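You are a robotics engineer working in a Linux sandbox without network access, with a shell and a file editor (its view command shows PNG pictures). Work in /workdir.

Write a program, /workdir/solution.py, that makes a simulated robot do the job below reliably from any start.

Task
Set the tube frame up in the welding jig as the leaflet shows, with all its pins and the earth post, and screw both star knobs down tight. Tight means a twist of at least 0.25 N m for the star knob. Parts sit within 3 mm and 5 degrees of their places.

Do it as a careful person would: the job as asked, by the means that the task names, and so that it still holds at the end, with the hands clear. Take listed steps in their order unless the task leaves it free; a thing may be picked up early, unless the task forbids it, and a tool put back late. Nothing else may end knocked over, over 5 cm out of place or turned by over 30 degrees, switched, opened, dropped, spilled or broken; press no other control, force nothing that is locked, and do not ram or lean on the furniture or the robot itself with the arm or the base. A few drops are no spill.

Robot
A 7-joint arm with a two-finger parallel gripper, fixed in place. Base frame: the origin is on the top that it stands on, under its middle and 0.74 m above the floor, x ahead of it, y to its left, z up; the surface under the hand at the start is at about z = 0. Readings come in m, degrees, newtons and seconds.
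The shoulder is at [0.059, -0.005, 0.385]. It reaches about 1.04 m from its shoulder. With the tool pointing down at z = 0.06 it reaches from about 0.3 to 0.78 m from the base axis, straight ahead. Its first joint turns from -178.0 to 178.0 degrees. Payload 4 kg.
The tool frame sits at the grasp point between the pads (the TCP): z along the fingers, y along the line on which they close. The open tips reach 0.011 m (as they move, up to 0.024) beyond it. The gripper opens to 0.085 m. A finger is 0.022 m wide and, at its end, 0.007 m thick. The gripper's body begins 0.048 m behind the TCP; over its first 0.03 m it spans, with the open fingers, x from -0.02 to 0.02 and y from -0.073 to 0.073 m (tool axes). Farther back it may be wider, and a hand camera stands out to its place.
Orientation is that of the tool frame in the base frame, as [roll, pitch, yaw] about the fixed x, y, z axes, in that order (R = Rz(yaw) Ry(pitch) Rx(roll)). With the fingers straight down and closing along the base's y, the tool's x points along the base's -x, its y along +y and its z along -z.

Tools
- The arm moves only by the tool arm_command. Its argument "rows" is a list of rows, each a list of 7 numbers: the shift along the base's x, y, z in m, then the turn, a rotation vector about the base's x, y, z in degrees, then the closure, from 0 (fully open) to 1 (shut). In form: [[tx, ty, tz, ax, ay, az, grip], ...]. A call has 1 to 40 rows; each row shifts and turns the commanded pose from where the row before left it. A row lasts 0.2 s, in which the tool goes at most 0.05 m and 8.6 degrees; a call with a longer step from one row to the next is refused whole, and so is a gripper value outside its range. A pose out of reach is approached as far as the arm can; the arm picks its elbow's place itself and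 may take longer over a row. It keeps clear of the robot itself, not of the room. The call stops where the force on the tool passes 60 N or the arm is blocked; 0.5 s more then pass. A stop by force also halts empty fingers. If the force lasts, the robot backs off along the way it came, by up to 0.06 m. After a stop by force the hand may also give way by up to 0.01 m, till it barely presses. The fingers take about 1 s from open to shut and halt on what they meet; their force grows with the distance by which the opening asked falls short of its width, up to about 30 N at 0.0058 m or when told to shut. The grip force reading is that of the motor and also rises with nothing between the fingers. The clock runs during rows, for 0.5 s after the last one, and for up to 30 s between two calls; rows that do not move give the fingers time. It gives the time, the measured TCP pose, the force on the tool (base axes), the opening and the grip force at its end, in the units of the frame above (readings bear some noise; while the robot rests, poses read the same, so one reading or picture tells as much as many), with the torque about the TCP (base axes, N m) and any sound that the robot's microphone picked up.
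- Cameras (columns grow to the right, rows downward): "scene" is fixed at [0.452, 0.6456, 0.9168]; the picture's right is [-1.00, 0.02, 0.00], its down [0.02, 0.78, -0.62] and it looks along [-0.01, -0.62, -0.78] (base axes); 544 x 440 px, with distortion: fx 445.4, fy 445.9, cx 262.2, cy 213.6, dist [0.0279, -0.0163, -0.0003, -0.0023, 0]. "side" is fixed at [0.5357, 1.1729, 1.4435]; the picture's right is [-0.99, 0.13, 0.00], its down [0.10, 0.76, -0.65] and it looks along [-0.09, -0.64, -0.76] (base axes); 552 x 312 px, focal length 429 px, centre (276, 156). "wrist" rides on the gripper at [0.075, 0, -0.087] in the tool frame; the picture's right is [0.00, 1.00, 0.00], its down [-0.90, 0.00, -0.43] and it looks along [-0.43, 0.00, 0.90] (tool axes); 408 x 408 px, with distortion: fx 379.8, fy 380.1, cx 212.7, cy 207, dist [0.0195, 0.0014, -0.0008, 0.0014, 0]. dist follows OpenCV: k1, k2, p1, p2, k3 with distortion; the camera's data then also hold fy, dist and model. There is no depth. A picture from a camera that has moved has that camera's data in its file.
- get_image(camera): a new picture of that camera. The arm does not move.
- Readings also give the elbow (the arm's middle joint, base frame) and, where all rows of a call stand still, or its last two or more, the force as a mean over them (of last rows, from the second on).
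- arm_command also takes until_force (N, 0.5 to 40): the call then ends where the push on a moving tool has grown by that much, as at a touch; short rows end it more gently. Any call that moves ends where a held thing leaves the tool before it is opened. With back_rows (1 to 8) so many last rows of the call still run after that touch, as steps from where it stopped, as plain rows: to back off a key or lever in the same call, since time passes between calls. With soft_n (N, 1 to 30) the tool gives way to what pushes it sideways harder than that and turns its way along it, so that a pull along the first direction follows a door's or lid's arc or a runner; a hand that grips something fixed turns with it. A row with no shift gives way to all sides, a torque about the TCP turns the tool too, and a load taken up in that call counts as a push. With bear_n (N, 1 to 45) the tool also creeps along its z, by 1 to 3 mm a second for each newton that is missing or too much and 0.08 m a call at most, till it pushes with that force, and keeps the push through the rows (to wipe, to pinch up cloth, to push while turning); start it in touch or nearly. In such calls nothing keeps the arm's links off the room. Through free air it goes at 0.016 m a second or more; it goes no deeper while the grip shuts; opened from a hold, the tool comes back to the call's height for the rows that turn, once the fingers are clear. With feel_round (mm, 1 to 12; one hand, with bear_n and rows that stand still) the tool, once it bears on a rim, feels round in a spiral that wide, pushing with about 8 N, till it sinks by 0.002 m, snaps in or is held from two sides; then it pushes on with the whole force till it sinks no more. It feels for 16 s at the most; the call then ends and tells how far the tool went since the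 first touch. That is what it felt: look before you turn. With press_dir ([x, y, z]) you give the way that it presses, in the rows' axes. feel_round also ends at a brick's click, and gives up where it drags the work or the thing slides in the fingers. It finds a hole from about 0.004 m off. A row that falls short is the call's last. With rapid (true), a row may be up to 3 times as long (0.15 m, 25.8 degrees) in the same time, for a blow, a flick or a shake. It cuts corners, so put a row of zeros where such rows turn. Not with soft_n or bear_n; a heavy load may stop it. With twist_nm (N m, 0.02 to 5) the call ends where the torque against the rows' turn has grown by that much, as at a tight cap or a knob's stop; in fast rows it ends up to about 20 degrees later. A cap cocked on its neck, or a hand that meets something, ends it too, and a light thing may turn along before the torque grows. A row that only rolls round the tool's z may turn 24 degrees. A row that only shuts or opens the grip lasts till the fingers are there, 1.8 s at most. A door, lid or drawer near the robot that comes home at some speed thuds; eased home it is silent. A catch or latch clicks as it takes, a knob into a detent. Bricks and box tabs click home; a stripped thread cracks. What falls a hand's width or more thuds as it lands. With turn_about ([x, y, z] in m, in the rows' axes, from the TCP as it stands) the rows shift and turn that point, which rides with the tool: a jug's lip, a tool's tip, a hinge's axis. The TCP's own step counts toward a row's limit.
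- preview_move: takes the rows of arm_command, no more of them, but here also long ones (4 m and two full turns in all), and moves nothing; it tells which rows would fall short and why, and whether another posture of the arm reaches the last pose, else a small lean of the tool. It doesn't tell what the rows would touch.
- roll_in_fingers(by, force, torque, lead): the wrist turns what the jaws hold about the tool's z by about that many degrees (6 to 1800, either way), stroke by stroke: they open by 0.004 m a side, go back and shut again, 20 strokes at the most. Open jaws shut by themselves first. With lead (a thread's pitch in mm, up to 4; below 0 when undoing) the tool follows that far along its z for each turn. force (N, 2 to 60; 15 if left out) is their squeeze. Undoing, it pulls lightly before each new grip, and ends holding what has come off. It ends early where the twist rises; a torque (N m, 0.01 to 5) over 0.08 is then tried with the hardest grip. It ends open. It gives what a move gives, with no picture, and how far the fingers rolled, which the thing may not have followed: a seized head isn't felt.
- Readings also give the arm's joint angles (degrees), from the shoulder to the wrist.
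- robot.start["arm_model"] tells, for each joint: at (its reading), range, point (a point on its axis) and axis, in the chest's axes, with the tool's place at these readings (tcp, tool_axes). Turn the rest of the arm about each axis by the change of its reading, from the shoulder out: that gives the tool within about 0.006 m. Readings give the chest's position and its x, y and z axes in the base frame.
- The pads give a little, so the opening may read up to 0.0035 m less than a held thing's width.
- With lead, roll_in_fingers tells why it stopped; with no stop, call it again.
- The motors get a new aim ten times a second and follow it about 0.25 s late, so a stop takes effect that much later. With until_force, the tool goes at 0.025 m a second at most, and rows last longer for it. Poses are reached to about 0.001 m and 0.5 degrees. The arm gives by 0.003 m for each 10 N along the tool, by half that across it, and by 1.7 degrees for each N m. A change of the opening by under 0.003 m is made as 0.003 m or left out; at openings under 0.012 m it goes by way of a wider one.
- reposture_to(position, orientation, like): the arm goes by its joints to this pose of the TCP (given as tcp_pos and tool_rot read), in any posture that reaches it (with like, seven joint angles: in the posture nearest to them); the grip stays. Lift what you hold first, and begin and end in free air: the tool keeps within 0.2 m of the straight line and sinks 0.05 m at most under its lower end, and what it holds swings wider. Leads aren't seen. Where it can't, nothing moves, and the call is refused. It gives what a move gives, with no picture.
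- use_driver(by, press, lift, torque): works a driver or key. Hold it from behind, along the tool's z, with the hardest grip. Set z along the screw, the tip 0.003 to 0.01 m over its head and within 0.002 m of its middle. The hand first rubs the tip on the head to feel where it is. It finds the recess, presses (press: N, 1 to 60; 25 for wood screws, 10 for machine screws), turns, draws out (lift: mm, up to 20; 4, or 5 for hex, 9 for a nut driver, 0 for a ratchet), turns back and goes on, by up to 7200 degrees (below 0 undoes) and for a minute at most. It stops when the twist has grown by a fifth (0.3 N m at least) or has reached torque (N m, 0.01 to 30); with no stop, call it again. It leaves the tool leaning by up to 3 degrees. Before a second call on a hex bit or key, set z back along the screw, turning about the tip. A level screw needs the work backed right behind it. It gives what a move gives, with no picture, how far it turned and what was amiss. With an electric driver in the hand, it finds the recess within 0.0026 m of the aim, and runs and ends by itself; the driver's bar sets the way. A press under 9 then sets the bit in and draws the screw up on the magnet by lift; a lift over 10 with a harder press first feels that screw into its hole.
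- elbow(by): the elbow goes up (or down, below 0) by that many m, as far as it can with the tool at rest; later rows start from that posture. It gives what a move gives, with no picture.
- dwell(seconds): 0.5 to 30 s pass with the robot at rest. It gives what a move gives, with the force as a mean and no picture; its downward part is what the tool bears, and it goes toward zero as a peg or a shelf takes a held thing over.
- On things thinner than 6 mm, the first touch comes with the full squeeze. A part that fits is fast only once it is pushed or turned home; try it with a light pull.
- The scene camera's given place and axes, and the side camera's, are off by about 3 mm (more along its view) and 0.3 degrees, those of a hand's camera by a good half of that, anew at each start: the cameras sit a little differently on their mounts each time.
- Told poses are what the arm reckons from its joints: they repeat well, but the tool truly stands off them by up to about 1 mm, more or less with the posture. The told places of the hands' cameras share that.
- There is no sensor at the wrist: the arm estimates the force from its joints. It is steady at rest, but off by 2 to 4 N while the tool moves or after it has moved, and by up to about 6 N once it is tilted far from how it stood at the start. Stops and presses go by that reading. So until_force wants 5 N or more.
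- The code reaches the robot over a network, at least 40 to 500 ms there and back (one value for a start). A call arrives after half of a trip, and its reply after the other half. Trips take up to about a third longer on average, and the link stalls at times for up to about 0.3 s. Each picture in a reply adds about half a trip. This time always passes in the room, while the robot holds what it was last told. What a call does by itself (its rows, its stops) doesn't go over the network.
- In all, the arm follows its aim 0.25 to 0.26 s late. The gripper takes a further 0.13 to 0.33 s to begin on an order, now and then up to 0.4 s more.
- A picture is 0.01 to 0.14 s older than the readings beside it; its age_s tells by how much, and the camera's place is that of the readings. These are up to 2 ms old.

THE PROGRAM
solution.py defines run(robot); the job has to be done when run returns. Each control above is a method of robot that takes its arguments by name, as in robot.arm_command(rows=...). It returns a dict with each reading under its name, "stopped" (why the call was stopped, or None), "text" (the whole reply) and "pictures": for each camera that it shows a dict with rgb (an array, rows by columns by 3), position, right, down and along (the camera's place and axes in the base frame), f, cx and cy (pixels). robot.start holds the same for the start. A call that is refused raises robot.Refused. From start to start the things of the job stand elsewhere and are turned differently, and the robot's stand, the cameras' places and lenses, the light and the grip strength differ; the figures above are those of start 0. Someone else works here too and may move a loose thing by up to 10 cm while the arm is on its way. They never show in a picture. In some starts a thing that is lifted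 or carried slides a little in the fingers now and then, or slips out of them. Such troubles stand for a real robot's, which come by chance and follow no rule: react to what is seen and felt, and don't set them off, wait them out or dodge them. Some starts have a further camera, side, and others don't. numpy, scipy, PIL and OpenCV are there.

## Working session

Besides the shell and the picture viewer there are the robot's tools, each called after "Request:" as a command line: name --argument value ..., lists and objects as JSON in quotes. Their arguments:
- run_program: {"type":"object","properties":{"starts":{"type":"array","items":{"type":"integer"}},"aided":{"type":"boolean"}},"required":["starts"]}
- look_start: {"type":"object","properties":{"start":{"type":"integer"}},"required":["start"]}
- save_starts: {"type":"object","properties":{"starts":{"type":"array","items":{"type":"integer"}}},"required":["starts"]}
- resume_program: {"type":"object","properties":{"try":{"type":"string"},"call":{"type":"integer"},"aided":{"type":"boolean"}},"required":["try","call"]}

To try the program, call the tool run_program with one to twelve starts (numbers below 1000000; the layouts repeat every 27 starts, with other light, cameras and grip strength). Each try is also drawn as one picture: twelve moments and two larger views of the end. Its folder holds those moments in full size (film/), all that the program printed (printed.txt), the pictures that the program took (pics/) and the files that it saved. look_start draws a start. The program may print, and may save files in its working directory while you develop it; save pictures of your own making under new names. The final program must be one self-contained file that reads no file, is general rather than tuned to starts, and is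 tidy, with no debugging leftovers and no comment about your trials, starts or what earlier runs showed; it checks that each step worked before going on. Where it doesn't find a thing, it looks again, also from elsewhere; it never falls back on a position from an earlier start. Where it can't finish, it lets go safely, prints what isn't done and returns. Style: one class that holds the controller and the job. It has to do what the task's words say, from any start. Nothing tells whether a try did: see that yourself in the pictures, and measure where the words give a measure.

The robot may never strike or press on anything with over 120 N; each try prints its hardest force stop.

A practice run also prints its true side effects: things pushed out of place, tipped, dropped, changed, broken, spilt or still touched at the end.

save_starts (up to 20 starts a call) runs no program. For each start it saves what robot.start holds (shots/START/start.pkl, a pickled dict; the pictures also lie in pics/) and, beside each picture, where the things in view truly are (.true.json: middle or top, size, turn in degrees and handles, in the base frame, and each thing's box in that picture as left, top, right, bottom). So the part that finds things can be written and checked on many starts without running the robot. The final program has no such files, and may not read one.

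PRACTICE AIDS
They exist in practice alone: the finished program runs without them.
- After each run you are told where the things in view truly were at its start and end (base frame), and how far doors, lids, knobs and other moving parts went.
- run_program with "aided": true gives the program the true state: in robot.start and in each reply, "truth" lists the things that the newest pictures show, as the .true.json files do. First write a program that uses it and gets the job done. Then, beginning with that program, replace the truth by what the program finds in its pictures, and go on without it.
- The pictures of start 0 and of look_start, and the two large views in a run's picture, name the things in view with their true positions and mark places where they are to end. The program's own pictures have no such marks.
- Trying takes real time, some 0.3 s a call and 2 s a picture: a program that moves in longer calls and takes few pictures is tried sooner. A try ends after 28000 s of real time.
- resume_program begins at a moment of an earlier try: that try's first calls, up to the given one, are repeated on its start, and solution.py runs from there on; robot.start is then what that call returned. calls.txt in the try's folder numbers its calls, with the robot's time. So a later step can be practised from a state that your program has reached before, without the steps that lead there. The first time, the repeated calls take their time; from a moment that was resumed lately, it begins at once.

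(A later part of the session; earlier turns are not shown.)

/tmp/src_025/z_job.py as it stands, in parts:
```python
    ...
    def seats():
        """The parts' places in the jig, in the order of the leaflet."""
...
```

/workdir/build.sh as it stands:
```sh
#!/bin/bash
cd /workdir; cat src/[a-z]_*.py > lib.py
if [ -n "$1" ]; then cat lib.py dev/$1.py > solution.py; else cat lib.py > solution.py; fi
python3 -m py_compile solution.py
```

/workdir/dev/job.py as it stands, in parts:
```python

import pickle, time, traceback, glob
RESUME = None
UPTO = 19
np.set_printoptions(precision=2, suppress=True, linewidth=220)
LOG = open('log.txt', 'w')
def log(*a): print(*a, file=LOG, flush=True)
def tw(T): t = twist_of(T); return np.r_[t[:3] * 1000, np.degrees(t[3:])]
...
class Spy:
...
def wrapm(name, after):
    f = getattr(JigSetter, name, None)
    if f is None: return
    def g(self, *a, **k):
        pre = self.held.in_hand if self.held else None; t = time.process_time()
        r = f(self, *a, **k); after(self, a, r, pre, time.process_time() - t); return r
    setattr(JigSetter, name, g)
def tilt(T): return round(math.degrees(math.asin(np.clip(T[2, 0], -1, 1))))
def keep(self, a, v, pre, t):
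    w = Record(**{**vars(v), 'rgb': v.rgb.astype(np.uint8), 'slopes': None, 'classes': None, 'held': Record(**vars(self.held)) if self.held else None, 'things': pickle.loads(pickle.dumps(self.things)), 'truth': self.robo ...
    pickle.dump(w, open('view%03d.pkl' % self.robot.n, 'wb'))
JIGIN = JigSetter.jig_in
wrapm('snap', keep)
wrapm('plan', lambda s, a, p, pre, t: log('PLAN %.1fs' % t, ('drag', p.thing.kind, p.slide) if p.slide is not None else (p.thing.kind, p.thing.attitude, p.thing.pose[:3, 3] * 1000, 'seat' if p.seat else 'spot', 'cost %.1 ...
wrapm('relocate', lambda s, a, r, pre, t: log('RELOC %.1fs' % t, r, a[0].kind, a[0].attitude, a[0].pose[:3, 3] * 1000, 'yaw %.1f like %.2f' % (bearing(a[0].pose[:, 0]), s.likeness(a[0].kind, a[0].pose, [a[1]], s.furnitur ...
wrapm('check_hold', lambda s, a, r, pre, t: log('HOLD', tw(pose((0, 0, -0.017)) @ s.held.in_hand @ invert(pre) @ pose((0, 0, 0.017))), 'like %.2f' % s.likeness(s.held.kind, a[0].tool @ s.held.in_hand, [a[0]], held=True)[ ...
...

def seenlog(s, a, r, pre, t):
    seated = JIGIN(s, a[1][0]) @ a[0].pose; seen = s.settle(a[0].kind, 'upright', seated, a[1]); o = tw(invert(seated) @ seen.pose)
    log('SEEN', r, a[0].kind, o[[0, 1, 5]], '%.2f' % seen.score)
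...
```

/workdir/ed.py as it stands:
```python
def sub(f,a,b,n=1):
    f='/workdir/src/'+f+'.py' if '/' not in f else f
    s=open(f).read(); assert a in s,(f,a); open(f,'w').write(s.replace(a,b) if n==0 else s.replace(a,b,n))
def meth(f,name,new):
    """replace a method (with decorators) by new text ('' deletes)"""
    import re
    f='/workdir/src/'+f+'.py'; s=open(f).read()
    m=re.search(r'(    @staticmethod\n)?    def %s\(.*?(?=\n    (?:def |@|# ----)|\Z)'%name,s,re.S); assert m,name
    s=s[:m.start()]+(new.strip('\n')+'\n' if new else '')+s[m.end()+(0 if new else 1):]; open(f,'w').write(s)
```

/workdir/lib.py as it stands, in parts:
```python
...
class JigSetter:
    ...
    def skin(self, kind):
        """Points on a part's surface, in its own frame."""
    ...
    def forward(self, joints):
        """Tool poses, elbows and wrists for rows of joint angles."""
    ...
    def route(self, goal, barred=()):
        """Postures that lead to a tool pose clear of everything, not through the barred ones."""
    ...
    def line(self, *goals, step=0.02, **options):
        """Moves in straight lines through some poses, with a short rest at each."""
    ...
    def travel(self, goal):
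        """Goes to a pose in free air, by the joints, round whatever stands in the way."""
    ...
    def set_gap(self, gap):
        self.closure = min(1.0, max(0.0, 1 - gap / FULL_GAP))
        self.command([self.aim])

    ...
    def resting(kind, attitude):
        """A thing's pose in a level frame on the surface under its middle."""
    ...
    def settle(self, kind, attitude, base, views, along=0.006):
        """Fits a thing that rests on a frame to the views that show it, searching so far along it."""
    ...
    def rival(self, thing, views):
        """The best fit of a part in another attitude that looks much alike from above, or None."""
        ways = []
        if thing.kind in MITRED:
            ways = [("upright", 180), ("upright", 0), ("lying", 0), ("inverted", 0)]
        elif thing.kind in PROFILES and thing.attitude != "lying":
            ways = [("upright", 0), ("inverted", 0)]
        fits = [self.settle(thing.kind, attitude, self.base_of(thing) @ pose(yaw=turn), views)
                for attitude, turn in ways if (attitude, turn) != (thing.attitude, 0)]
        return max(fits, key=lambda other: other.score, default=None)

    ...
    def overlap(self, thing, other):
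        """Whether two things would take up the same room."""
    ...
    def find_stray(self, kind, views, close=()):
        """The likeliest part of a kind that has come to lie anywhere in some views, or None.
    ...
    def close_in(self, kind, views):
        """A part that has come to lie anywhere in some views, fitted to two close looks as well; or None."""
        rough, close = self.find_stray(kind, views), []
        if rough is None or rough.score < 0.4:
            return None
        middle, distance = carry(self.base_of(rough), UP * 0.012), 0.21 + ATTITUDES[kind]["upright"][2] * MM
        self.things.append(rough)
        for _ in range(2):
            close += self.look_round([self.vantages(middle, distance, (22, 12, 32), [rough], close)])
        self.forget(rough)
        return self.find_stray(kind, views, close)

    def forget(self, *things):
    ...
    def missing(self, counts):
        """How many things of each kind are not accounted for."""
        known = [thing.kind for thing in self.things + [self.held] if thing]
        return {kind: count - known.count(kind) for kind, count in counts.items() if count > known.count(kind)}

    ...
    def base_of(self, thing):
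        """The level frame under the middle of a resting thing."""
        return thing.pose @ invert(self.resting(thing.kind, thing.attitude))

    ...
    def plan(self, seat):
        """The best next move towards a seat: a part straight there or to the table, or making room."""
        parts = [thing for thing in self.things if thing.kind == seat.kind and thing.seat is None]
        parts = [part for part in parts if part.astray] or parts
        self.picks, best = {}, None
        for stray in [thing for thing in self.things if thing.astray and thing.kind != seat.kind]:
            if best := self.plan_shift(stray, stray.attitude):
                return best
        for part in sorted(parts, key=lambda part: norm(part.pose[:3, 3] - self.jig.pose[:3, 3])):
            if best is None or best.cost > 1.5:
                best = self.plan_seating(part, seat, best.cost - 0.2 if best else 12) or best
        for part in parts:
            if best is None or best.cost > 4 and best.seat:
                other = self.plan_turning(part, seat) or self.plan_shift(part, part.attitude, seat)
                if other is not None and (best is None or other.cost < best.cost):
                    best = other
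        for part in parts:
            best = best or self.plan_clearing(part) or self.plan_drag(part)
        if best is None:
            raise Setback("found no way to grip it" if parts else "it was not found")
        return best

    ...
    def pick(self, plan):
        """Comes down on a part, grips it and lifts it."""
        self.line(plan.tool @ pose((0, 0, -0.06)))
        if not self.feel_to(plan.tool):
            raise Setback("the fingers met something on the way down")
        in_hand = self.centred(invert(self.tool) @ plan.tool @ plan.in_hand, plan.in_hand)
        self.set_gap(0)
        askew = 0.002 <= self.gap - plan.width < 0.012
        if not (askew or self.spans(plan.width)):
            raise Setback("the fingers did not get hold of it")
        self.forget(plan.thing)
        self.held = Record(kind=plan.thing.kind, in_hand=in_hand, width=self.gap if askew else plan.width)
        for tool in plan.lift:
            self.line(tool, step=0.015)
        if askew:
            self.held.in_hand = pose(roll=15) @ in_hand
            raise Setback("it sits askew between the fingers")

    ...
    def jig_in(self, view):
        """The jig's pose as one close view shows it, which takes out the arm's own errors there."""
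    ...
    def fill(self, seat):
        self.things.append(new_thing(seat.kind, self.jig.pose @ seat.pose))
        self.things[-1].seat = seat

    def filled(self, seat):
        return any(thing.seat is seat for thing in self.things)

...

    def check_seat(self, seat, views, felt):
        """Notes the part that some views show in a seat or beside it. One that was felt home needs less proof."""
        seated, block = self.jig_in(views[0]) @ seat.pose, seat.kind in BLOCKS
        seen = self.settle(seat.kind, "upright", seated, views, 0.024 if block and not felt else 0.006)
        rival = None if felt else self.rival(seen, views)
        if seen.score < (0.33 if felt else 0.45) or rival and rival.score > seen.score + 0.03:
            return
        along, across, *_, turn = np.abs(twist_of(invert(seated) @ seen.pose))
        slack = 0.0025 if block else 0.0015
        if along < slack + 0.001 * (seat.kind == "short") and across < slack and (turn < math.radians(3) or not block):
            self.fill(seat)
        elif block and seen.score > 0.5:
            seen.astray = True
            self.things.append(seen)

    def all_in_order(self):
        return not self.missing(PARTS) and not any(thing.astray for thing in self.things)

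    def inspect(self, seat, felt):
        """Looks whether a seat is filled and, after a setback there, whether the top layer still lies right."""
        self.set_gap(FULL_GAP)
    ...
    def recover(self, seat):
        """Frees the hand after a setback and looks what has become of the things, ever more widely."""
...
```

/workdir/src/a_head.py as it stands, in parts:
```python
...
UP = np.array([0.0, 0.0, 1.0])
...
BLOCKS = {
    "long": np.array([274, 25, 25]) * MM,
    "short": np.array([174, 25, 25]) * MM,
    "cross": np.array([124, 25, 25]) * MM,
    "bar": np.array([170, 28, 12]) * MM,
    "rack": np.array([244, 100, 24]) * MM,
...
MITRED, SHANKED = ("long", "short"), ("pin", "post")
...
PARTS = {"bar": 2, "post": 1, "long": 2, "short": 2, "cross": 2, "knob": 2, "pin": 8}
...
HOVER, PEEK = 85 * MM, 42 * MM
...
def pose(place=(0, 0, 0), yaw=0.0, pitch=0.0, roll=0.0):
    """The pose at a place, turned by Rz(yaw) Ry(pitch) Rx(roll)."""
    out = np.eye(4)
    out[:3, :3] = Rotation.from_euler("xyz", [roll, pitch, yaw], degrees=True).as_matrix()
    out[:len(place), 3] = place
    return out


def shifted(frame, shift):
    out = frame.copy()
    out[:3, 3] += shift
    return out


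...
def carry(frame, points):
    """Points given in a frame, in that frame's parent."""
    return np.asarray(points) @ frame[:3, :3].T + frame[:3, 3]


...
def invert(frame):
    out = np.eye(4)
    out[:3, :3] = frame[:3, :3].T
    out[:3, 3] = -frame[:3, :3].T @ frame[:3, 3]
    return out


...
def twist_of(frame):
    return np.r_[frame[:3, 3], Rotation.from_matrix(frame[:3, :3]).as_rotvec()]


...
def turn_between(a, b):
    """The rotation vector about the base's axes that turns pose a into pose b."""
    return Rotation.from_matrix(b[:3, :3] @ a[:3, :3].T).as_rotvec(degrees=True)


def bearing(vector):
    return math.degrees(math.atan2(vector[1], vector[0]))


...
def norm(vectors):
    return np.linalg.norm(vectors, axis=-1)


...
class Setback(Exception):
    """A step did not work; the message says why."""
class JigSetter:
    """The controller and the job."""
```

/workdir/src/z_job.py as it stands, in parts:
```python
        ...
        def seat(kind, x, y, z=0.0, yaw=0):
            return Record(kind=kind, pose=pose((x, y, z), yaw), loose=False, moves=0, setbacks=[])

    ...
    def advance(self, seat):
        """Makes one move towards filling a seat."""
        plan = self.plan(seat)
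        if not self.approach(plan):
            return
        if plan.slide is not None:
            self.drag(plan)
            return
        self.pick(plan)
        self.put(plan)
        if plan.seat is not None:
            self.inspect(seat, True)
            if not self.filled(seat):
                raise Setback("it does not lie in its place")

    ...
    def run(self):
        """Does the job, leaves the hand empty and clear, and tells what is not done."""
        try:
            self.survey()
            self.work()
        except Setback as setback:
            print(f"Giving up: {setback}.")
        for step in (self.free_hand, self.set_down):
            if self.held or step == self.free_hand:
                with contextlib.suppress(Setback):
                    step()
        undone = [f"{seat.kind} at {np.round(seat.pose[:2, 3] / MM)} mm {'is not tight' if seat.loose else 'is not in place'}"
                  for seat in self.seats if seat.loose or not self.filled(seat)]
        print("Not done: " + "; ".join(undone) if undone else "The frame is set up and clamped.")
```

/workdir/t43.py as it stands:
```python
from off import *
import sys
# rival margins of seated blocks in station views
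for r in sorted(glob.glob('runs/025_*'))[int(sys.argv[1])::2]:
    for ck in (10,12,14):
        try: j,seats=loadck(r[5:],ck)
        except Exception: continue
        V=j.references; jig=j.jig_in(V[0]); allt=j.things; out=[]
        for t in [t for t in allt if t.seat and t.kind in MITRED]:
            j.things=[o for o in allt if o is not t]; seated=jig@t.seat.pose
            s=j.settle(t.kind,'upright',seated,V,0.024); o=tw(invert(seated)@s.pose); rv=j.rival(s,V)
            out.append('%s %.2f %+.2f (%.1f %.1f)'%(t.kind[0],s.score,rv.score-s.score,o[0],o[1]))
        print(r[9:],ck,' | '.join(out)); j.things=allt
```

```bash
cd /workdir && cat > /tmp/e3.py <<'EOF'
import sys; sys.path.insert(0,'/workdir')
from ed import *
sub('f_find','''        return max(fits, key=lambda other: other.score, default=None)''','''        fits = [fit for fit in fits if not any(self.overlap(fit, other) for other in self.things if other is not thing)]
        return max(fits, key=lambda other: other.score, default=None)''')
meth('h_handle','check_seat','''
    def check_seat(self, seat, views, felt):
        """Notes the part that some views show in a seat or beside it. One that was felt home needs less proof.

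        A shut mitre hardly shows, but it keeps its two tubes from lying far off lengthwise.
        """
        seated, block = self.jig_in(views[0]) @ seat.pose, seat.kind in BLOCKS
        jointed = seat.kind in MITRED and any(other.kind == "short" and (other is seat or self.filled(other)) for other in self.seats)
        seen = self.settle(seat.kind, "upright", seated, views, 0.024 if block and not jointed else 0.006)
        rival = None if felt else self.rival(seen, views)
        if seen.score < (0.33 if felt else 0.45) or rival and rival.score > seen.score + 0.03:
            return
        along, across, *_, turn = np.abs(twist_of(invert(seated) @ seen.pose))
        slack = 0.0026 if block else 0.0015
        if along < (0.0045 if jointed else slack) and across < slack and (turn < math.radians(3) or not block):
            self.fill(seat)
        elif block and seen.score > 0.5:
            seen.astray = True
            self.things.append(seen)
''')
EOF
python3 /tmp/e3.py; ./build.sh
sed -i "s/rv.score-s.score/(rv.score-s.score) if rv else -1/; s/V,0.024)/V,0.024 if ck==10 else 0.006)/" t43.py
export OMP_NUM_THREADS=1; (python3 t43.py 0 > /tmp/o0 & python3 t43.py 1 > /tmp/o1; wait) ; cat /tmp/o0 /tmp/o1 | cut -c1-130
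```

```text
start0 10 l 0.67 -0.19 (1.8 1.0) | l 0.65 -0.17 (0.1 0.6)
start0 12 l 0.59 -0.12 (-1.5 0.8) | l 0.76 -0.27 (0.5 1.3) | s 0.64 -0.16 (-1.0 0.8) | s 0.75 -0.28 (1.0 1.0)
start0 14 l 0.61 -0.14 (2.1 0.9) | l 0.74 -0.26 (-0.2 1.0) | s 0.64 -0.18 (-1.3 1.0) | s 0.76 -0.30 (0.9 0.8)
start11 10 l 0.66 -0.24 (-0.3 0.8) | l 0.63 -0.16 (0.5 0.4)
start11 12 l 0.65 -0.14 (-1.5 0.5) | l 0.69 -0.19 (1.4 1.5) | s 0.73 -0.21 (-0.1 1.0) | s 0.63 -0.10 (-1.0 0.3)
start11 14 l 0.61 -0.12 (-0.2 0.9) | l 0.70 -0.17 (1.1 0.8) | s 0.73 -0.21 (-0.4 0.9) | s 0.60 -0.09 (0.4 1.6)
start20 10 l 0.74 -0.28 (-0.7 0.3) | l 0.65 -0.15 (-0.3 1.2)
start20 12 l 0.73 -0.20 (1.1 0.2) | l 0.72 -0.16 (0.7 1.9) | s 0.67 -0.14 (0.0 -0.2) | s 0.64 -0.09 (1.2 0.1)
start20 14 l 0.74 -0.25 (1.2 0.4) | l 0.71 -0.16 (0.7 1.7) | s 0.74 -0.19 (-0.6 0.4) | s 0.67 -0.18 (1.9 -0.2)
start25 10 l 0.70 -0.26 (-0.6 0.3) | l 0.66 -0.18 (0.6 1.3)
start25 12 l 0.73 -0.20 (1.5 0.3) | l 0.70 -0.15 (0.7 1.0) | s 0.78 -0.25 (-0.6 1.2) | s 0.65 -0.10 (-1.4 -0.1)
start25 14 l 0.65 -0.18 (-2.0 0.2) | l 0.68 -0.16 (0.6 1.2) | s 0.79 -0.23 (-0.5 1.1) | s 0.61 -0.11 (-1.4 0.1)
start3 10 l 0.66 -0.20 (-0.4 0.8) | l 0.64 -0.17 (0.5 0.9)
start3 12 l 0.71 -0.17 (1.1 0.7) | l 0.68 -0.13 (-0.7 0.7) | s 0.69 -0.14 (-1.1 -0.2) | s 0.56 -0.02 (0.7 0.6)
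start3 14 l 0.70 -0.25 (1.1 0.6) | l 0.70 -0.21 (-1.0 0.6) | s 0.70 -0.25 (-2.4 -1.1) | s 0.64 -0.16 (2.5 -0.1)
start7 10 l 0.71 -0.26 (1.1 1.1) | l 0.68 -0.18 (0.7 0.7)
start7 12 l 0.65 -0.21 (-1.2 0.4) | l 0.72 -0.24 (0.7 0.9) | s 0.66 -0.21 (-1.4 0.9) | s 0.68 -0.21 (-0.5 -0.1)
start7 14 l 0.67 -0.22 (0.5 1.0) | l 0.75 -0.24 (0.8 1.4) | s 0.68 -0.22 (-0.3 1.3) | s 0.69 -0.19 (0.6 1.0)
start10 10 l 0.68 -0.25 (-0.8 0.5) | l 0.64 -0.15 (-0.1 0.7)
start10 12 l 0.64 -0.28 (-2.1 -0.1) | l 0.66 -0.20 (0.1 2.0) | s 0.62 -0.20 (1.1 0.3) | s 0.61 -0.16 (-1.8 -0.2)
start10 14 l 0.65 -0.24 (-1.9 0.1) | l 0.65 -0.12 (-0.1 2.2) | s 0.64 -0.13 (0.8 0.2) | s 0.61 -0.07 (-2.9 0.4)
start14 10 l 0.65 -0.18 (-0.0 1.1) | l 0.65 -0.18 (1.0 0.7)
start14 12 l 0.69 -0.22 (1.5 0.6) | l 0.71 -0.19 (2.0 1.0) | s 0.71 -0.26 (-2.0 -1.1) | s 0.64 -0.14 (2.4 -0.8)
start14 14 l 0.68 -0.16 (-0.8 1.5) | l 0.71 -0.18 (2.2 0.7) | s 0.73 -0.17 (-1.5 -0.7) | s 0.61 -0.06 (1.1 -0.0)
start22 10 l 0.45 +0.13 (-0.2 0.5) | l 0.63 -0.13 (1.0 0.9)
start26 10 l 0.68 -0.21 (0.2 0.6) | l 0.64 -0.10 (-1.6 1.1)
start26 12 l 0.73 -0.26 (2.4 -0.0) | l 0.68 -0.18 (-1.0 1.6) | s 0.69 -0.23 (1.2 0.7) | s 0.72 -0.25 (1.7 -1.2)
start26 14 l 0.70 -0.25 (-1.5 0.5) | l 0.64 -0.16 (-0.5 1.6) | s 0.68 -0.22 (0.8 0.8) | s 0.69 -0.22 (-2.0 -1.5)
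start4 10 l 0.68 -0.24 (0.3 0.4) | l 0.64 -0.12 (1.0 1.0)
start4 12 l 0.70 -0.31 (2.2 0.5) | l 0.74 -0.26 (0.7 1.6) | s 0.73 -0.27 (0.0 1.0) | s 0.66 -0.21 (0.8 1.1)
start4 14 l 0.66 -0.27 (-1.0 0.1) | l 0.72 -0.25 (0.5 1.7) | s 0.73 -0.28 (0.2 1.0) | s 0.65 -0.21 (3.1 -0.2)
start8 10 l 0.65 -0.20 (1.6 0.6) | l 0.64 -0.19 (0.3 0.9)
start8 12 l 0.63 -0.08 (2.1 0.8) | l 0.67 -0.14 (-0.1 1.2) | s 0.75 -0.20 (-1.2 0.1) | s 0.67 -0.11 (0.3 -0.1)
start8 14 l 0.60 -0.16 (2.1 1.0) | l 0.67 -0.21 (1.7 0.4) | s 0.61 -0.17 (-1.7 -0.0) | s 0.65 -0.21 (0.3 -0.1)
```

```bash
cd /workdir && python3 - <<'EOF'
s=open('dev/job.py').read()
head=s[:s.index("def keep(")]
head=head.replace("UPTO = 19\n","UPTO = 19\nDROPS = 0\n")
mid=s[s.index("wrapm('plan',"):s.index("def seenlog")]
tail='''
def keep(self, a, v, pre, t):
    v.n = self.robot.n; v.run = os.path.basename(os.getcwd())
    w = Record(**{**vars(v), 'rgb': v.rgb.astype(np.uint8), 'slopes': None, 'classes': None, 'held': Record(**vars(self.held)) if self.held else None, 'things': pickle.loads(pickle.dumps(self.things)), 'truth': self.robot.truth})
    pickle.dump(w, open('view%03d.pkl' % self.robot.n, 'wb'))
wrapm('snap', keep)
'''+mid+'''
NAME = {'pin': 'stop pin', 'post': 'earth', 'knob': 'knob', 'long': 'long', 'short': 'short', 'cross': 'cross', 'bar': 'clamp bar'}
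def told(s, t):
    if t is None: return None
    c = carry(t.pose, (s.skin(t.kind).min(0) + s.skin(t.kind).max(0)) / 2)
    x = min([x for x in s.robot.truth or [] if NAME[t.kind] in x['name']], key=lambda x: norm(np.array(x['centre']) - c), default=None)
    b = Rotation.from_matrix(s.base_of(t)[:3, :3]).as_euler('xyz', degrees=True)
    return '%s %s jig%s roll %.0f pitch %.0f s%.2f | true off %s tilt %s' % (t.kind, t.attitude, (carry(invert(s.jig.pose), c) * 1000).round(), b[0], b[1], t.score, x and ((c - x['centre']) * 1000).round(), x and x.get('tilt'))
SETTLE = JigSetter.settle
def seenlog(s, a, r, pre, t):
    seated = s.jig_in(a[1][0]) @ a[0].pose; seen = s.settle(a[0].kind, 'upright', seated, a[1]); o = tw(invert(seated) @ seen.pose)
    log('SEEN', s.filled(a[0]), 'felt' if a[2] else 'unfelt', a[0].kind, a[0].pose[:2, 3] * 1000, o[[0, 1, 5]], '%.2f' % seen.score, 'ASTRAY' * any(x.astray for x in s.things))
wrapm('check_seat', seenlog)
wrapm('find_stray', lambda s, a, r, pre, t: log('STRAY %.1fs' % t, [v.n for v in a[1]], [v.n for v in a[2]] if len(a) > 2 else '', told(s, r)))
wrapm('take_stock', lambda s, a, r, pre, t: r and len(r) < 4 and log('STOCK', [told(s, x) for x in r if x.kind in NAME]))
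wrapm('glide', lambda s, a, r, pre, t: log('GLIDE', r, np.round(s.reading['joint angles']), np.round(a[1])))
wrapm('screw', lambda s, a, r, pre, t: log('SCREW', r))
wrapm('enter', lambda s, a, r, pre, t: log('ENTER', r))
wrapm('review', lambda s, a, r, pre, t: log('REVIEW %.1fs' % t, 'missing', s.missing({**PARTS, 'rack': 1})))
wrapm('survey', lambda s, a, r, pre, t: log('SURVEY', [(t.kind, t.attitude[0], (t.pose[:2, 3] * 1000).round().tolist(), round(float(t.score), 2)) for t in s.things[1:]]))
_print = print
def print(*a, **k):
    if k: _print(*a, **k)
    else:
        log('SAID', *a)
        if a[0].startswith(('real', 'FAILED', 'Giving', 'The frame')): _print(*a)
def aimlog(s, a, r, pre, t):
    log('      e', (s.tool[:3, 3] - a[0][-1][:3, 3]) * 1000, turn_between(a[0][-1], s.tool))
wrapm('command', aimlog)


class Saver(pickle.Pickler):
    def persistent_id(s, o):
        if isinstance(o, np.ndarray) and o.nbytes > 1e6: return s.big.get(id(o), 'none')
class Loader(pickle.Unpickler):
    def persistent_load(s, p):
        return None if p == 'none' else pickle.load(open('/workdir/runs/%s/view%03d.pkl' % p, 'rb')).rgb.astype(np.float32)
def all_views(j): return [v for v in j.stations + j.references]
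def save(j, step, seat):
    with open('st%03d.pkl' % j.robot.n, 'wb') as f:
        p = Saver(f); p.big = {id(v.rgb): (v.run, v.n) for v in all_views(j)}
        p.dump(({k: v for k, v in vars(j).items() if k not in ('robot', 'known', 'picks')}, step, [x is seat for x in j.seats].index(True)))
def load(run, n):
    j = JigSetter.__new__(JigSetter); state, step, i = Loader(open('/workdir/runs/%s/st%03d.pkl' % (run, n), 'rb')).load()
    vars(j).update(state); j.known, j.picks = {}, {}
    for v in all_views(j): v.slopes = v.classes = None
    return j, step, i
class Enough(BaseException): pass
def stepwrap(name):
    f = getattr(JigSetter, name)
    def g(self, seat):
        i = [x is seat for x in self.seats].index(True); save(self, name, seat)
        log('===', name.upper(), 'seat', i, seat.kind, seat.pose[:2, 3] * 1000, 'call', self.robot.n)
        if i >= UPTO: raise Enough
        return f(self, seat)
    setattr(JigSetter, name, g)
stepwrap('advance'); stepwrap('recover')

PUT = JigSetter.put
def dropping_put(self, plan):
    seat = plan.seat
    if DROPS and seat is not None and not getattr(seat, 'dropped', False):
        seat.dropped = True
        rng = np.random.default_rng([DROPS, int(abs(self.jig.pose[0, 3]) * 1e7), self.robot.n])
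        if rng.uniform() < (0.3 if seat.kind == 'pin' else 0.9):
            phase = rng.choice(['mid', 'hover', 'peek', 'lift'], p=[0.45, 0.3, 0.17, 0.08])
            over = shifted(plan.goal @ invert(self.held.in_hand), UP * HOVER)
            if phase == 'mid':
                way = [np.array(self.reading['joint angles'])] + self.route(over)
                u = rng.uniform(0.15, 0.95) * (len(way) - 1); q = way[int(u)] + (way[int(u) + 1] - way[int(u)]) * (u % 1)
                self.travel(self.forward(q)[0][0])
            elif phase != 'lift':
                self.travel(over)
                self.line(shifted(over, -UP * (HOVER - PEEK) * (1 if phase == 'peek' else rng.uniform())))
            log('DROP', phase, seat.kind, (carry(invert(self.jig.pose), self.tool[:3, 3]) * 1000).round())
            self.held = None; self.set_gap(self.gap + 0.008); self.set_gap(0)
            raise Setback('it has slipped')
    return PUT(self, plan)
JigSetter.put = dropping_put


def run(robot):
    t0 = time.time(); spy = Spy(robot)
    try:
        if RESUME:
            j, step, i = load(*RESUME); j.robot = spy; spy.n = RESUME[1]; spy.truth = None
            for seat in j.seats: seat.moves = min(seat.moves, 2); seat.setbacks = seat.setbacks[-1:]
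            j.survey = (lambda: j.recover(j.seats[i])) if step == 'recover' else (lambda: None)
        else:
            j = JigSetter(spy)
        j.run()
        save(j, 'end', j.seats[-1])
    except Enough:
        pass
    except Exception:
        log(traceback.format_exc()); print('FAILED', traceback.format_exc().splitlines()[-1])
    print('real', round(time.time() - t0), 'calls', spy.n)
'''
open('dev/job.py','w').write(head.replace("import pickle,","import os, pickle,")+tail)
EOF
cat > res.sh <<'EOF'
#!/bin/bash
# usage: res.sh RUN CALL [UPTO [DROPS]] ; or res.sh none 0 [UPTO [DROPS]]
cd /workdir
if [ "$1" = none ]; then R=None; else R="('$1', $2)"; grep "===.* call $2\$" runs/$1/log.txt; fi
sed -i "s/^RESUME = .*/RESUME = $R/; s/^UPTO = .*/UPTO = ${3:-19}/; s/^DROPS = .*/DROPS = ${4:-0}/" dev/job.py
./build.sh job
EOF
./res.sh none 0 19 1; cat said.py brief.py; head -c 600 runs/025_start0/calls.txt; ls runs/025_start0 | head -5; python3 -c "import sys; print(sys.version)"
```

```text
import sys,re,glob
# usage: said.py PREFIX : setbacks per run
for d in sorted(glob.glob(f'/workdir/runs/{sys.argv[1]}*'),key=lambda d:int(d.split('start')[-1])):
    out=[]; seat=-1
    try: L=open(d+'/log.txt').read().split('\n')
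    except Exception: continue
    for l in L:
        m=re.match(r'=== SEAT (\d+)',l)
        if m: seat=m.group(1)
        t=None
        if l.startswith('SAID') and not l.startswith(('SAID seen','SAID real')):
            t=re.sub(r'^\w+: ','',l[5:]).replace('<run_path>.Setback: ','')
            for a,b in (('the fingers did not get hold of it','miss'),('it has slipped','slip'),('found no way to grip it','NOPLAN'),('it does not go into its place','NOGO'),('the fingers met something on the way down','met'),('it is no longer where it was','gone'),('the arm was stopped: ','stop:')): t=t.replace(a,b)
            t=t[:46]
        elif l.startswith(('SCREW','ENTER False')): t=l
        elif 'feel_round' in l: t='feel'
        if t:
            t=f'{seat}:{t}'
            if out and out[-1][0]==t: out[-1][1]+=1
            else: out.append([t,1])
    print(d.split('/')[-1],'; '.join(t+(f' x{n}' if n>1 else '') for t,n in out)[:int(sys.argv[2]) if len(sys.argv)>2 else 700])
import sys,re
# usage: brief.py RUN [from_seat [to_seat]] : short log
run=sys.argv[1]; a=int(sys.argv[2]) if len(sys.argv)>2 else 0; b=int(sys.argv[3]) if len(sys.argv)>3 else 99
on=False; L=open(f'/workdir/runs/{run}/log.txt').read().split('\n')
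for i,l in enumerate(L):
    m=re.match(r'=== SEAT (\d+)',l)
    if m: on=a<=int(m.group(1))<=b
    if not on or l.startswith('      e') or l.startswith('  ') and not l.startswith('   REF') and not l.startswith('      '): continue
    if l.startswith(' #'):
        if 'STOP' in l or "'until_force': 20" in l or 'roll' in l or 'feel_round' in l:
            l=re.sub(r"'d': \[.*?\]",'',l); l=re.sub(r'-> \[.*?\] \[.*?\]','',l); l=l.replace('arm_com','').replace("'until_force'",'uf').replace('stopped in','').replace('the force on the','')[:110]+(L[i+1][5:] if L[i+1].startswith('      e') else '')
        else: continue
    print(re.sub(r' +',' ',l.replace('array','').replace("'",''))[:int(sys.argv[4]) if len(sys.argv)>4 else 170])
1 7.8 s reposture_to
2 7.8 s get_image
3 15.2 s reposture_to
4 18.7 s reposture_to
5 18.7 s get_image
6 25.3 s reposture_to
7 25.4 s get_image
8 27.6 s reposture_to
9 27.6 s get_image
10 31.6 s reposture_to
11 35.5 s reposture_to
12 35.6 s get_image
13 41.5 s reposture_to
14 41.5 s get_image
15 44.5 s reposture_to
16 44.6 s get_image
17 46.6 s reposture_to
18 46.7 s get_image
19 49.6 s reposture_to
20 49.7 s get_image
21 52.1 s reposture_to
22 52.2 s get_image
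23 54.4 s reposture_to
24 57.3 s reposture_to
25 57.4 s get_image
26 64.8 s reposture_to
27 64.8 s get_image
28 70.1 s reposture_to
29 calls.txt
ck00.pkl
ck01.pkl
ck02.pkl
ck03.pkl
3.13.15 (main, Aug  5 2026, 12:25:43) [GCC 15.3.0]
```

```bash
cd /workdir && sed -i "s/if rng.uniform() < (0.3 if seat.kind == 'pin' else 0.9):/if rng.uniform() < (0.3 if seat.kind == 'pin' and DROPS < 100 else 0.9):/" dev/job.py && ./res.sh none 0 3 100
cat > said.py <<'EOF'
import sys,re,glob
# usage: said.py PREFIX : setbacks per run
for d in sorted(glob.glob(f'/workdir/runs/{sys.argv[1]}*'),key=lambda d:int(d.split('start')[-1])):
    out=[]; seat=-1; last=None
    try: L=open(d+'/log.txt').read().split('\n')
    except Exception: continue
    for l in L:
        m=re.match(r'=== \w+ seat (\d+)',l)
        if m: seat=m.group(1)
        t=None
        if l.startswith('SAID') and not l.startswith(('SAID Not done','SAID real')):
            t=re.sub(r'^\w+: ','',l[5:]).replace('<run_path>.Setback: ','')
            for a,b in (('the fingers did not get hold of it','miss'),('it has slipped','slip'),('found no way to grip it','NOPLAN'),('it does not go into its place','NOGO'),('the fingers met something on the way down','met'),('it is no longer where it was','gone'),('the arm was stopped: ','stop:'),('it does not lie in its place','NOTIN'),('it sits askew between the fingers','askew'),('The frame is set up and clamped.','DONE'),('it was not found','LOST')): t=t.replace(a,b)
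            t=t[:46]
            if t=='slip' and out and out[-1][0].split(':')[-1].startswith('D-'): t=None
        elif l.startswith(('SCREW False','ENTER False')): t=l.replace('ENTER False','noent')
        elif l.startswith('DROP'): t='D-'+l.split()[1]
        elif 'feel_round' in l: t='feel'
        if t:
            if seat!=last: t=f'|{seat}:{t}'; last=seat
            if out and out[-1][0].split(':')[-1]==t: out[-1][1]+=1
            else: out.append([t,1])
    print(d.split('/')[-1],' '.join(t+(f'x{n}' if n>1 else '') for t,n in out)[:int(sys.argv[2]) if len(sys.argv)>2 else 700])
EOF
sed -i "s/r'=== SEAT (\\\\d+)'/r'=== \\\\w+ seat (\\\\d+)'/" brief.py; grep -n "re.match" brief.py
```

```text
6:    m=re.match(r'=== \w+ seat (\d+)',l)
```

Request:
run_program --starts '[1,2]' --aided true

```text
start 1: the program ran to its end; ended at 510 s after 181 calls; force stops 0; side effects: none; picture: runs/026_start1/film.png
truly, at the start (base frame, m): short mitred tube middle [0.219, -0.339, 0.013], turned -39.0 degrees; long mitred tube middle [0.296, -0.08, 0.013], turned 10.0 degrees; cross tube middle [0.328, -0.319, 0.013], turned -86.0 degrees; clamp bar middle [0.352, 0.367, 0.006], turned 4.0 degrees; short mitred tube middle [0.602, -0.328, 0.013], turned -174.0 degrees; long mitred tube middle [0.325, -0.15, 0.013], turned 0.0 degrees; cross tube middle [0.455, -0.238, 0.013], turned -118.0 degrees; clamp bar middle [0.545, 0.461, 0.006], turned -152.0 degrees; stop pin middle [0.322, 0.425, 0.02], turned 141.0 degrees; stop pin middle [0.226, 0.446, 0.02], turned 3.0 degrees; stop pin middle [0.124, 0.343, 0.02], turned 69.0 degrees; stop pin middle [0.222, 0.397, 0.02], turned -32.0 degrees; stop pin middle [0.272, 0.648, 0.02], turned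 -95.0 degrees; stop pin middle [0.373, 0.438, 0.02], turned 106.0 degrees; stop pin middle [0.035, 0.523, 0.02], turned -116.0 degrees; stop pin middle [0.412, 0.198, 0.02], turned -52.0 degrees
truly, at the end (base frame, m): short mitred tube middle [0.219, -0.339, 0.013], turned -39.0 degrees; long mitred tube middle [0.296, -0.08, 0.013], turned 10.0 degrees; cross tube middle [0.328, -0.319, 0.013], turned -86.0 degrees; clamp bar middle [0.352, 0.367, 0.006], turned 4.0 degrees; short mitred tube middle [0.602, -0.328, 0.013], turned -174.0 degrees; long mitred tube middle [0.325, -0.15, 0.013], turned 0.0 degrees; cross tube middle [0.455, -0.238, 0.013], turned -118.0 degrees; clamp bar middle [0.545, 0.461, 0.006], turned -152.0 degrees; stop pin middle [0.37, 0.05, 0.042], turned 96.0 degrees; stop pin middle [0.226, 0.446, 0.02], turned 3.0 degrees; stop pin middle [-0.02, 0.415, 0.012], turned 18.0 degrees; stop pin middle [0.17, 0.05, 0.042], turned -112.0 degrees; stop pin middle [0.272, 0.648, 0.02], turned -95.0 degrees; stop pin middle [0.373, 0.438, 0.02], turned 106.0 degrees; stop pin middle [0.035, 0.523, 0.02], turned -116.0 degrees; stop pin middle [0.17, 0.25, 0.042], turned 33.0 degrees
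real 618 calls 181

start 2: the program ran to its end; ended at 322 s after 127 calls; force stops 0; side effects: none; picture: runs/026_start2/film.png
truly, at the start (base frame, m): short mitred tube middle [0.328, -0.218, 0.013], turned 2.0 degrees; long mitred tube middle [0.388, -0.082, 0.013], turned -11.0 degrees; cross tube middle [0.56, -0.256, 0.013], turned -73.0 degrees; clamp bar middle [0.408, 0.397, 0.006], turned 33.0 degrees; short mitred tube middle [0.165, -0.253, 0.013], turned 58.0 degrees; long mitred tube middle [0.376, -0.161, 0.013], turned -2.0 degrees; cross tube middle [0.413, -0.334, 0.013], turned -55.0 degrees; clamp bar middle [0.147, 0.416, 0.006], turned 171.0 degrees; stop pin middle [0.575, 0.503, 0.02], turned -92.0 degrees; stop pin middle [0.18, 0.229, 0.02], turned -115.0 degrees; stop pin middle [0.466, 0.639, 0.02], turned -153.0 degrees; stop pin middle [0.337, 0.654, 0.02], turned -65.0 degrees; stop pin middle [0.189, 0.349, 0.02], turned 108.0 degrees; stop pin middle [0.267, 0.339, 0.02], turned 42.0 degrees; stop pin middle [0.271, 0.388, 0.02], turned 114.0 degrees; stop pin middle [0.54, 0.553, 0.02], turned -96.0 degrees
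truly, at the end (base frame, m): short mitred tube middle [0.328, -0.218, 0.013], turned 2.0 degrees; long mitred tube middle [0.388, -0.082, 0.013], turned -11.0 degrees; cross tube middle [0.56, -0.256, 0.013], turned -73.0 degrees; clamp bar middle [0.408, 0.397, 0.006], turned 33.0 degrees; short mitred tube middle [0.165, -0.253, 0.013], turned 58.0 degrees; long mitred tube middle [0.376, -0.161, 0.013], turned -2.0 degrees; cross tube middle [0.413, -0.334, 0.013], turned -55.0 degrees; clamp bar middle [0.147, 0.416, 0.006], turned 171.0 degrees; stop pin middle [0.22, 0.25, 0.042], turned -47.0 degrees; stop pin middle [0.18, 0.229, 0.02], turned -115.0 degrees; stop pin middle [0.466, 0.639, 0.02], turned -153.0 degrees; stop pin middle [0.337, 0.654, 0.02], turned -65.0 degrees; stop pin middle [0.22, 0.05, 0.042], turned -12.0 degrees; stop pin middle [0.267, 0.339, 0.02], turned 42.0 degrees; stop pin middle [0.3, 0.368, 0.012], turned 55.0 degrees; stop pin middle [0.42, 0.05, 0.042], turned -146.0 degrees
real 376 calls 127
```

```bash
cd /workdir && python3 said.py 026; for s in 1 2; do grep -E "^(===|DROP|STRAY|STOCK|SEEN|SAID|PLAN|REVIEW|RELOC)" runs/026_start$s/log.txt | cut -c1-170; echo; done
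```

```text
026_start1 |0:D-mid |1:D-hover |2:D-mid
026_start2 |0:D-hover |1:D-lift |2:D-hover
STOCK []
=== ADVANCE seat 0 pin [ 100. -100.] call 39
PLAN 10.0s ('pin', 'upright', array([123.31, 342.37,   0.01]), 'seat', 'cost 3.7', 'tilt', -31, -31, 'open 42', 'hand', array([17.77, -0.  , 43.67]), 1)
RELOC 0.0s True pin upright [123.68 341.47   0.01] yaw -90.1 like 0.39
DROP mid pin [-216.  -27.  165.]
SAID pin: it has slipped
=== RECOVER seat 0 pin [ 100. -100.] call 50
REVIEW 5.9s missing {}
=== ADVANCE seat 0 pin [ 100. -100.] call 62
PLAN 8.3s ('pin', 'upright', array([221.2 , 397.66,   0.01]), 'seat', 'cost 3.6', 'tilt', -31, -31, 'open 42', 'hand', array([17.77, -0.  , 43.67]), 1)
RELOC 0.0s True pin upright [221.7  397.46   0.01] yaw -90.1 like 0.40
SEEN True felt pin [ 100. -100.] [-2.67  3.67  0.  ] 0.40 
=== ADVANCE seat 1 pin [-100. -100.] call 82
PLAN 0.8s ('pin', 'upright', array([411.53, 196.62,   0.01]), 'seat', 'cost 1.2', 'tilt', 0, 0, 'open 42', 'hand', array([ 0.  , -0.  , 44.41]), 1)
RELOC 0.0s True pin upright [411.52 196.59   0.01] yaw -90.1 like 0.68
DROP hover pin [-100. -100.   76.]
SAID pin: it has slipped
=== RECOVER seat 1 pin [-100. -100.] call 93
REVIEW 4.0s missing {'pin': 1}
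SEEN True unfelt pin [-100. -100.] [ 0.81  0.4  -0.  ] 0.45 
=== ADVANCE seat 2 pin [100. 100.] call 109
PLAN 1.5s ('pin', 'upright', array([230.78, 374.95,   0.01]), 'seat', 'cost 1.0', 'tilt', 0, 0, 'open 42', 'hand', array([ 0.  , -0.  , 44.41]), 1)
RELOC 0.1s True pin upright [231.29 374.96   0.01] yaw -90.1 like 0.40
DROP mid pin [  2.  53. 157.]
SAID pin: it has slipped
=== RECOVER seat 2 pin [100. 100.] call 120
STOCK ['pin upright jig[-276.   52.  -20.] roll 0 pitch -0 s1.27 | true off [-0.  0. -0.] tilt 0']
REVIEW 1.3s missing {'pin': 1}
SEEN False unfelt pin [100. 100.] [-3.91 -1.36  0.  ] 0.52 
STRAY 11.9s [132, 134]  pin lying jig[ 22. -31.  11.] roll -13 pitch 2 s0.82 | true off [-2. -1. -1.] tilt 90
STRAY 18.3s [132, 134] [136, 138] pin lying jig[ 22. -30.  12.] roll -13 pitch 0 s0.85 | true off [-1. -1.  0.] tilt 90
=== ADVANCE seat 2 pin [100. 100.] call 138
PLAN 10.8s ('pin', 'lying', array([219.64, 128.44,  52.44]), 'spot', 'cost 13.8', 'tilt', -23, -10, 'open 57', 'hand', array([ -3.52, -19.5 ,  20.44]), 1)
RELOC 0.0s True pin lying [220.   128.46  52.43] yaw -93.3 like 0.44
SAID pin: it has slipped
=== RECOVER seat 2 pin [100. 100.] call 148
STOCK ['knob upright jig[-300. -141.  -27.] roll -0 pitch 0 s1.56 | true off None tilt None', 'pin upright jig[-373. -234.  -21.] roll -0 pitch 0 s1.53 | true off [ 1. -0
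REVIEW 3.3s missing {}
=== ADVANCE seat 2 pin [100. 100.] call 161
PLAN 1.2s ('pin', 'upright', array([321.76, 425.13,   0.01]), 'seat', 'cost 1.0', 'tilt', 0, 0, 'open 42', 'hand', array([ 0.  , -0.  , 44.41]), 1)
RELOC 0.0s True pin upright [321.57 424.13   0.01] yaw -90.1 like 0.42
SEEN True felt pin [100. 100.] [ 6.22 -0.36 -0.  ] 0.38 
=== ADVANCE seat 3 pin [-100.  100.] call 181
SAID real 618 calls 181

STOCK []
=== ADVANCE seat 0 pin [ 100. -100.] call 36
PLAN 6.3s ('pin', 'upright', array([188.81, 348.79,   0.11]), 'seat', 'cost 2.1', 'tilt', -17, -17, 'open 42', 'hand', array([ 9.9 , -0.  , 45.66]), 1)
RELOC 0.0s True pin upright [188.9  348.62   0.11] yaw -90.0 like 0.42
DROP hover pin [ 99. -97.  95.]
SAID pin: it has slipped
=== RECOVER seat 0 pin [ 100. -100.] call 49
REVIEW 1.1s missing {'pin': 1}
SEEN True unfelt pin [ 100. -100.] [ 0.36  0.02 -0.  ] 0.62 
=== ADVANCE seat 1 pin [-100. -100.] call 60
PLAN 2.8s ('pin', 'upright', array([271.56, 388.08,   0.11]), 'seat', 'cost 1.1', 'tilt', 0, 0, 'open 42', 'hand', array([ 0.  , -0.  , 44.41]), 1)
RELOC 0.0s True pin upright [271.29 388.22   0.11] yaw -90.0 like 0.38
DROP lift pin [-238.  -49.   89.]
SAID pin: it has slipped
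=== RECOVER seat 1 pin [-100. -100.] call 69
REVIEW 4.0s missing {}
=== ADVANCE seat 1 pin [-100. -100.] call 80
PLAN 2.4s ('pin', 'upright', array([575.26, 504.03,   0.11]), 'seat', 'cost 1.4', 'tilt', 5, 5, 'open 42', 'hand', array([-2.82, -0.  , 45.2 ]), 1)
RELOC 0.0s True pin upright [574.6  503.47   0.11] yaw -90.0 like 0.41
SEEN True felt pin [-100. -100.] [-0.06  0.   -0.  ] 0.70 
=== ADVANCE seat 2 pin [100. 100.] call 101
PLAN 3.0s ('pin', 'upright', array([540.35, 552.98,   0.11]), 'seat', 'cost 1.4', 'tilt', 5, 5, 'open 42', 'hand', array([-2.82, -0.  , 45.2 ]), 1)
RELOC 0.0s True pin upright [540.22 552.53   0.11] yaw -90.0 like 0.43
DROP hover pin [100.  99.  76.]
SAID pin: it has slipped
=== RECOVER seat 2 pin [100. 100.] call 114
STOCK ['long upright jig[232.  70. -28.] roll 0 pitch -0 s1.56 | true off [ 2. -0. -0.] tilt 0', 'knob upright jig[-41. 168. -27.] roll -0 pitch 0 s1.48 | true off None t
REVIEW 6.4s missing {'pin': 1}
SEEN True unfelt pin [100. 100.] [-6.69  1.91  0.  ] 0.49 
=== ADVANCE seat 3 pin [-100.  100.] call 127
SAID real 376 calls 127
```

```bash
cd /workdir && awk '/call 138$/,/call 148$/' runs/026_start1/log.txt | grep -v "^      e" | cut -c1-230; cat t26.py; cat t22.py
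```

```text
=== ADVANCE seat 2 pin [100. 100.] call 138
PLAN 10.8s ('pin', 'lying', array([219.64, 128.44,  52.44]), 'spot', 'cost 13.8', 'tilt', -23, -10, 'open 57', 'hand', array([ -3.52, -19.5 ,  20.44]), 1)
 #139 t403 arm_com {'d': [0.0, 0.0, 0.0, 0.0, 0.0, 0.0, 0.33]} -> [262.6 106.2 158. ] [179.9   6.4 -40.3] F [-0.3  0.5  1.4] gap 56.8 Tz -0.24   
 #140 t407 repostu {} -> [241.7 172.  148.6] [-179.4   22.7   88.1] F [ 0.7 -0.8  0.6] gap 56.8 Tz -0.09 q [ 56  35  -2 125  18  41  15]  
 #141 image
RELOC 0.0s True pin lying [220.   128.46  52.43] yaw -93.3 like 0.44
 #142 t408 arm_com {'d': [-0.1, -9.6, -23.1, 0.0, 0.0, -0.1, 0.33]} -> [241.3 161.6 125.3] [-179.4   22.7   88. ] F [0.8 0.  0.3] gap 56.8 Tz 0.10   
 #143 t412 arm_com {'until_force': 8, 'd': [-1.1, -23.2, -55.3, 0.0, 0.0, 0.0, 0.33]} -> [240.1 138.9  69.6] [-179.4   22.7   88. ] F [ 0.5 -0.1  2.7] gap 56.8 Tz 0.01   
 #144 t414 arm_com {'d': [0.0, 0.0, 0.0, 0.0, 0.0, 0.0, 1.0]} -> [240.2 139.   69.8] [-179.5   22.7   88. ] F [ 0.5 -0.2  3.3] gap 38.8 Tz 0.00   
 #145 t416 arm_com {'d': [0.0, 0.0, 85.0, 0.0, 0.0, 0.0, 1.0]} -> [240.  139.3 154.8] [-179.4   22.7   88. ] F [-0.7 -1.   0.3] gap 38.8 Tz -0.05   
 #146 t418 repostu {} -> [205.4 256.4 203. ] [179.9   0.   75.5] F [ 0.5  0.  -0.2] gap 38.8 Tz -0.17 q [ 36  22 -30 130  21  33  -7]  
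 #147 t423 repostu {} -> [-15.9 418.1 123.2] [180.    9.9  17.4] F [0.1 1.  0.4] gap 0.0 Tz -0.07 q [ 72  47 -32 108  23  35 -98] STOP the held thing left the tool; the commanded pose is now the measured one {'heard': 'thud'}
 #148 t424 arm_com {'d': [0.0, 0.0, 0.0, 0.0, 0.0, 0.0, 1.0]} -> [-15.  418.2 123. ] [180.    9.8  17.4] F [0.7 0.6 0.8] gap 0.0 Tz -0.07   
SAID pin: it has slipped
=== RECOVER seat 2 pin [100. 100.] call 148
from off import *
import sys,glob
# views of a run with all known things drawn: RUN ck n...
run=sys.argv[1]; j,_=loadck(run,int(sys.argv[2])); ims=[]
ns=[int(a) for a in sys.argv[3:]] or sorted(int(f[-7:-4]) for f in glob.glob(f'runs/{run}/view*.pkl'))[:12]
for n in ns:
    v=loadview(run,n); v.camera=v.tool@j.mount
    im=draw(j,v,[(t.kind,t.pose) for t in j.things if t.kind not in('jig','unseen')],0.85 if len(ns)>6 else 1.13)
    cv2.putText(im,str(n),(5,15),0,.5,(255,255,255)); ims.append(im)
c=4 if len(ns)>6 else 3
while len(ims)%c: ims.append(ims[0]*0)
cv2.imwrite('v/a.png',np.vstack([np.hstack(ims[i:i+c]) for i in range(0,len(ims),c)]))
from off import *
import sys
# crops around a place: usage RUN x y z n...
run=sys.argv[1]; p=np.array([float(a) for a in sys.argv[2:5]])/1000
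j,_=loadck(run,0); ims=[]
for n in sys.argv[5:]:
    v=loadview(run,int(n)); d=norm(v.camera[:3,3]-p); r=0.045*380/d
    im=draw(j,v,[],150/r,(p,r)); im=cv2.resize(im,(300,300)); cv2.putText(im,n,(5,15),0,.5,(255,255,255)); ims.append(im)
    print(n,[ (t['name'],t.get('centre'),t.get('yaw'),t.get('tilt'),t.get('foot_top_z')) for t in (v.truth or []) if norm(np.array(t['centre'][:2])-p[:2])<0.05] if n==sys.argv[5] else '')
while len(ims)%4: ims.append(ims[0]*0)
cv2.imwrite('v/a.png',np.vstack([np.hstack(ims[i:i+4]) for i in range(0,len(ims),4)]))
```

```bash
cd /workdir && cat > /tmp/e4.py <<'EOF'
import sys; sys.path.insert(0,'/workdir')
from ed import *
sub('f_find','''        return self.find_stray(kind, views, close)
''','''        return self.unrolled(self.find_stray(kind, views, close) or rough)

    def unrolled(self, thing):
        """Takes a lying round part, or a long one that stands on its edge, as level crosswise: so it is gripped."""
        base, rest = self.base_of(thing), self.resting(thing.kind, thing.attitude)
        roll, axis = bearing(base[2, [2, 1]]), pose(carry(rest, self.skin(thing.kind)).mean(0))
        if abs(roll) > 20 if thing.kind in BLOCKS else thing.attitude == "lying":
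            thing.pose = base @ axis @ pose(roll=-roll) @ invert(axis) @ rest
        return thing
''')
sub('/workdir/dev/job.py','''    seated = s.jig_in(a[1][0]) @ a[0].pose; seen = s.settle(a[0].kind, 'upright', seated, a[1]); o = tw(invert(seated) @ seen.pose)
''','''    T = s.things; s.things = [x for x in T if x.seat is not a[0]]
    seated = s.jig_in(a[1][0]) @ a[0].pose; seen = s.settle(a[0].kind, 'upright', seated, a[1]); o = tw(invert(seated) @ seen.pose); s.things = T
''')
EOF
python3 /tmp/e4.py; ./res.sh none 0 19 1
```

```text
(no output)
```

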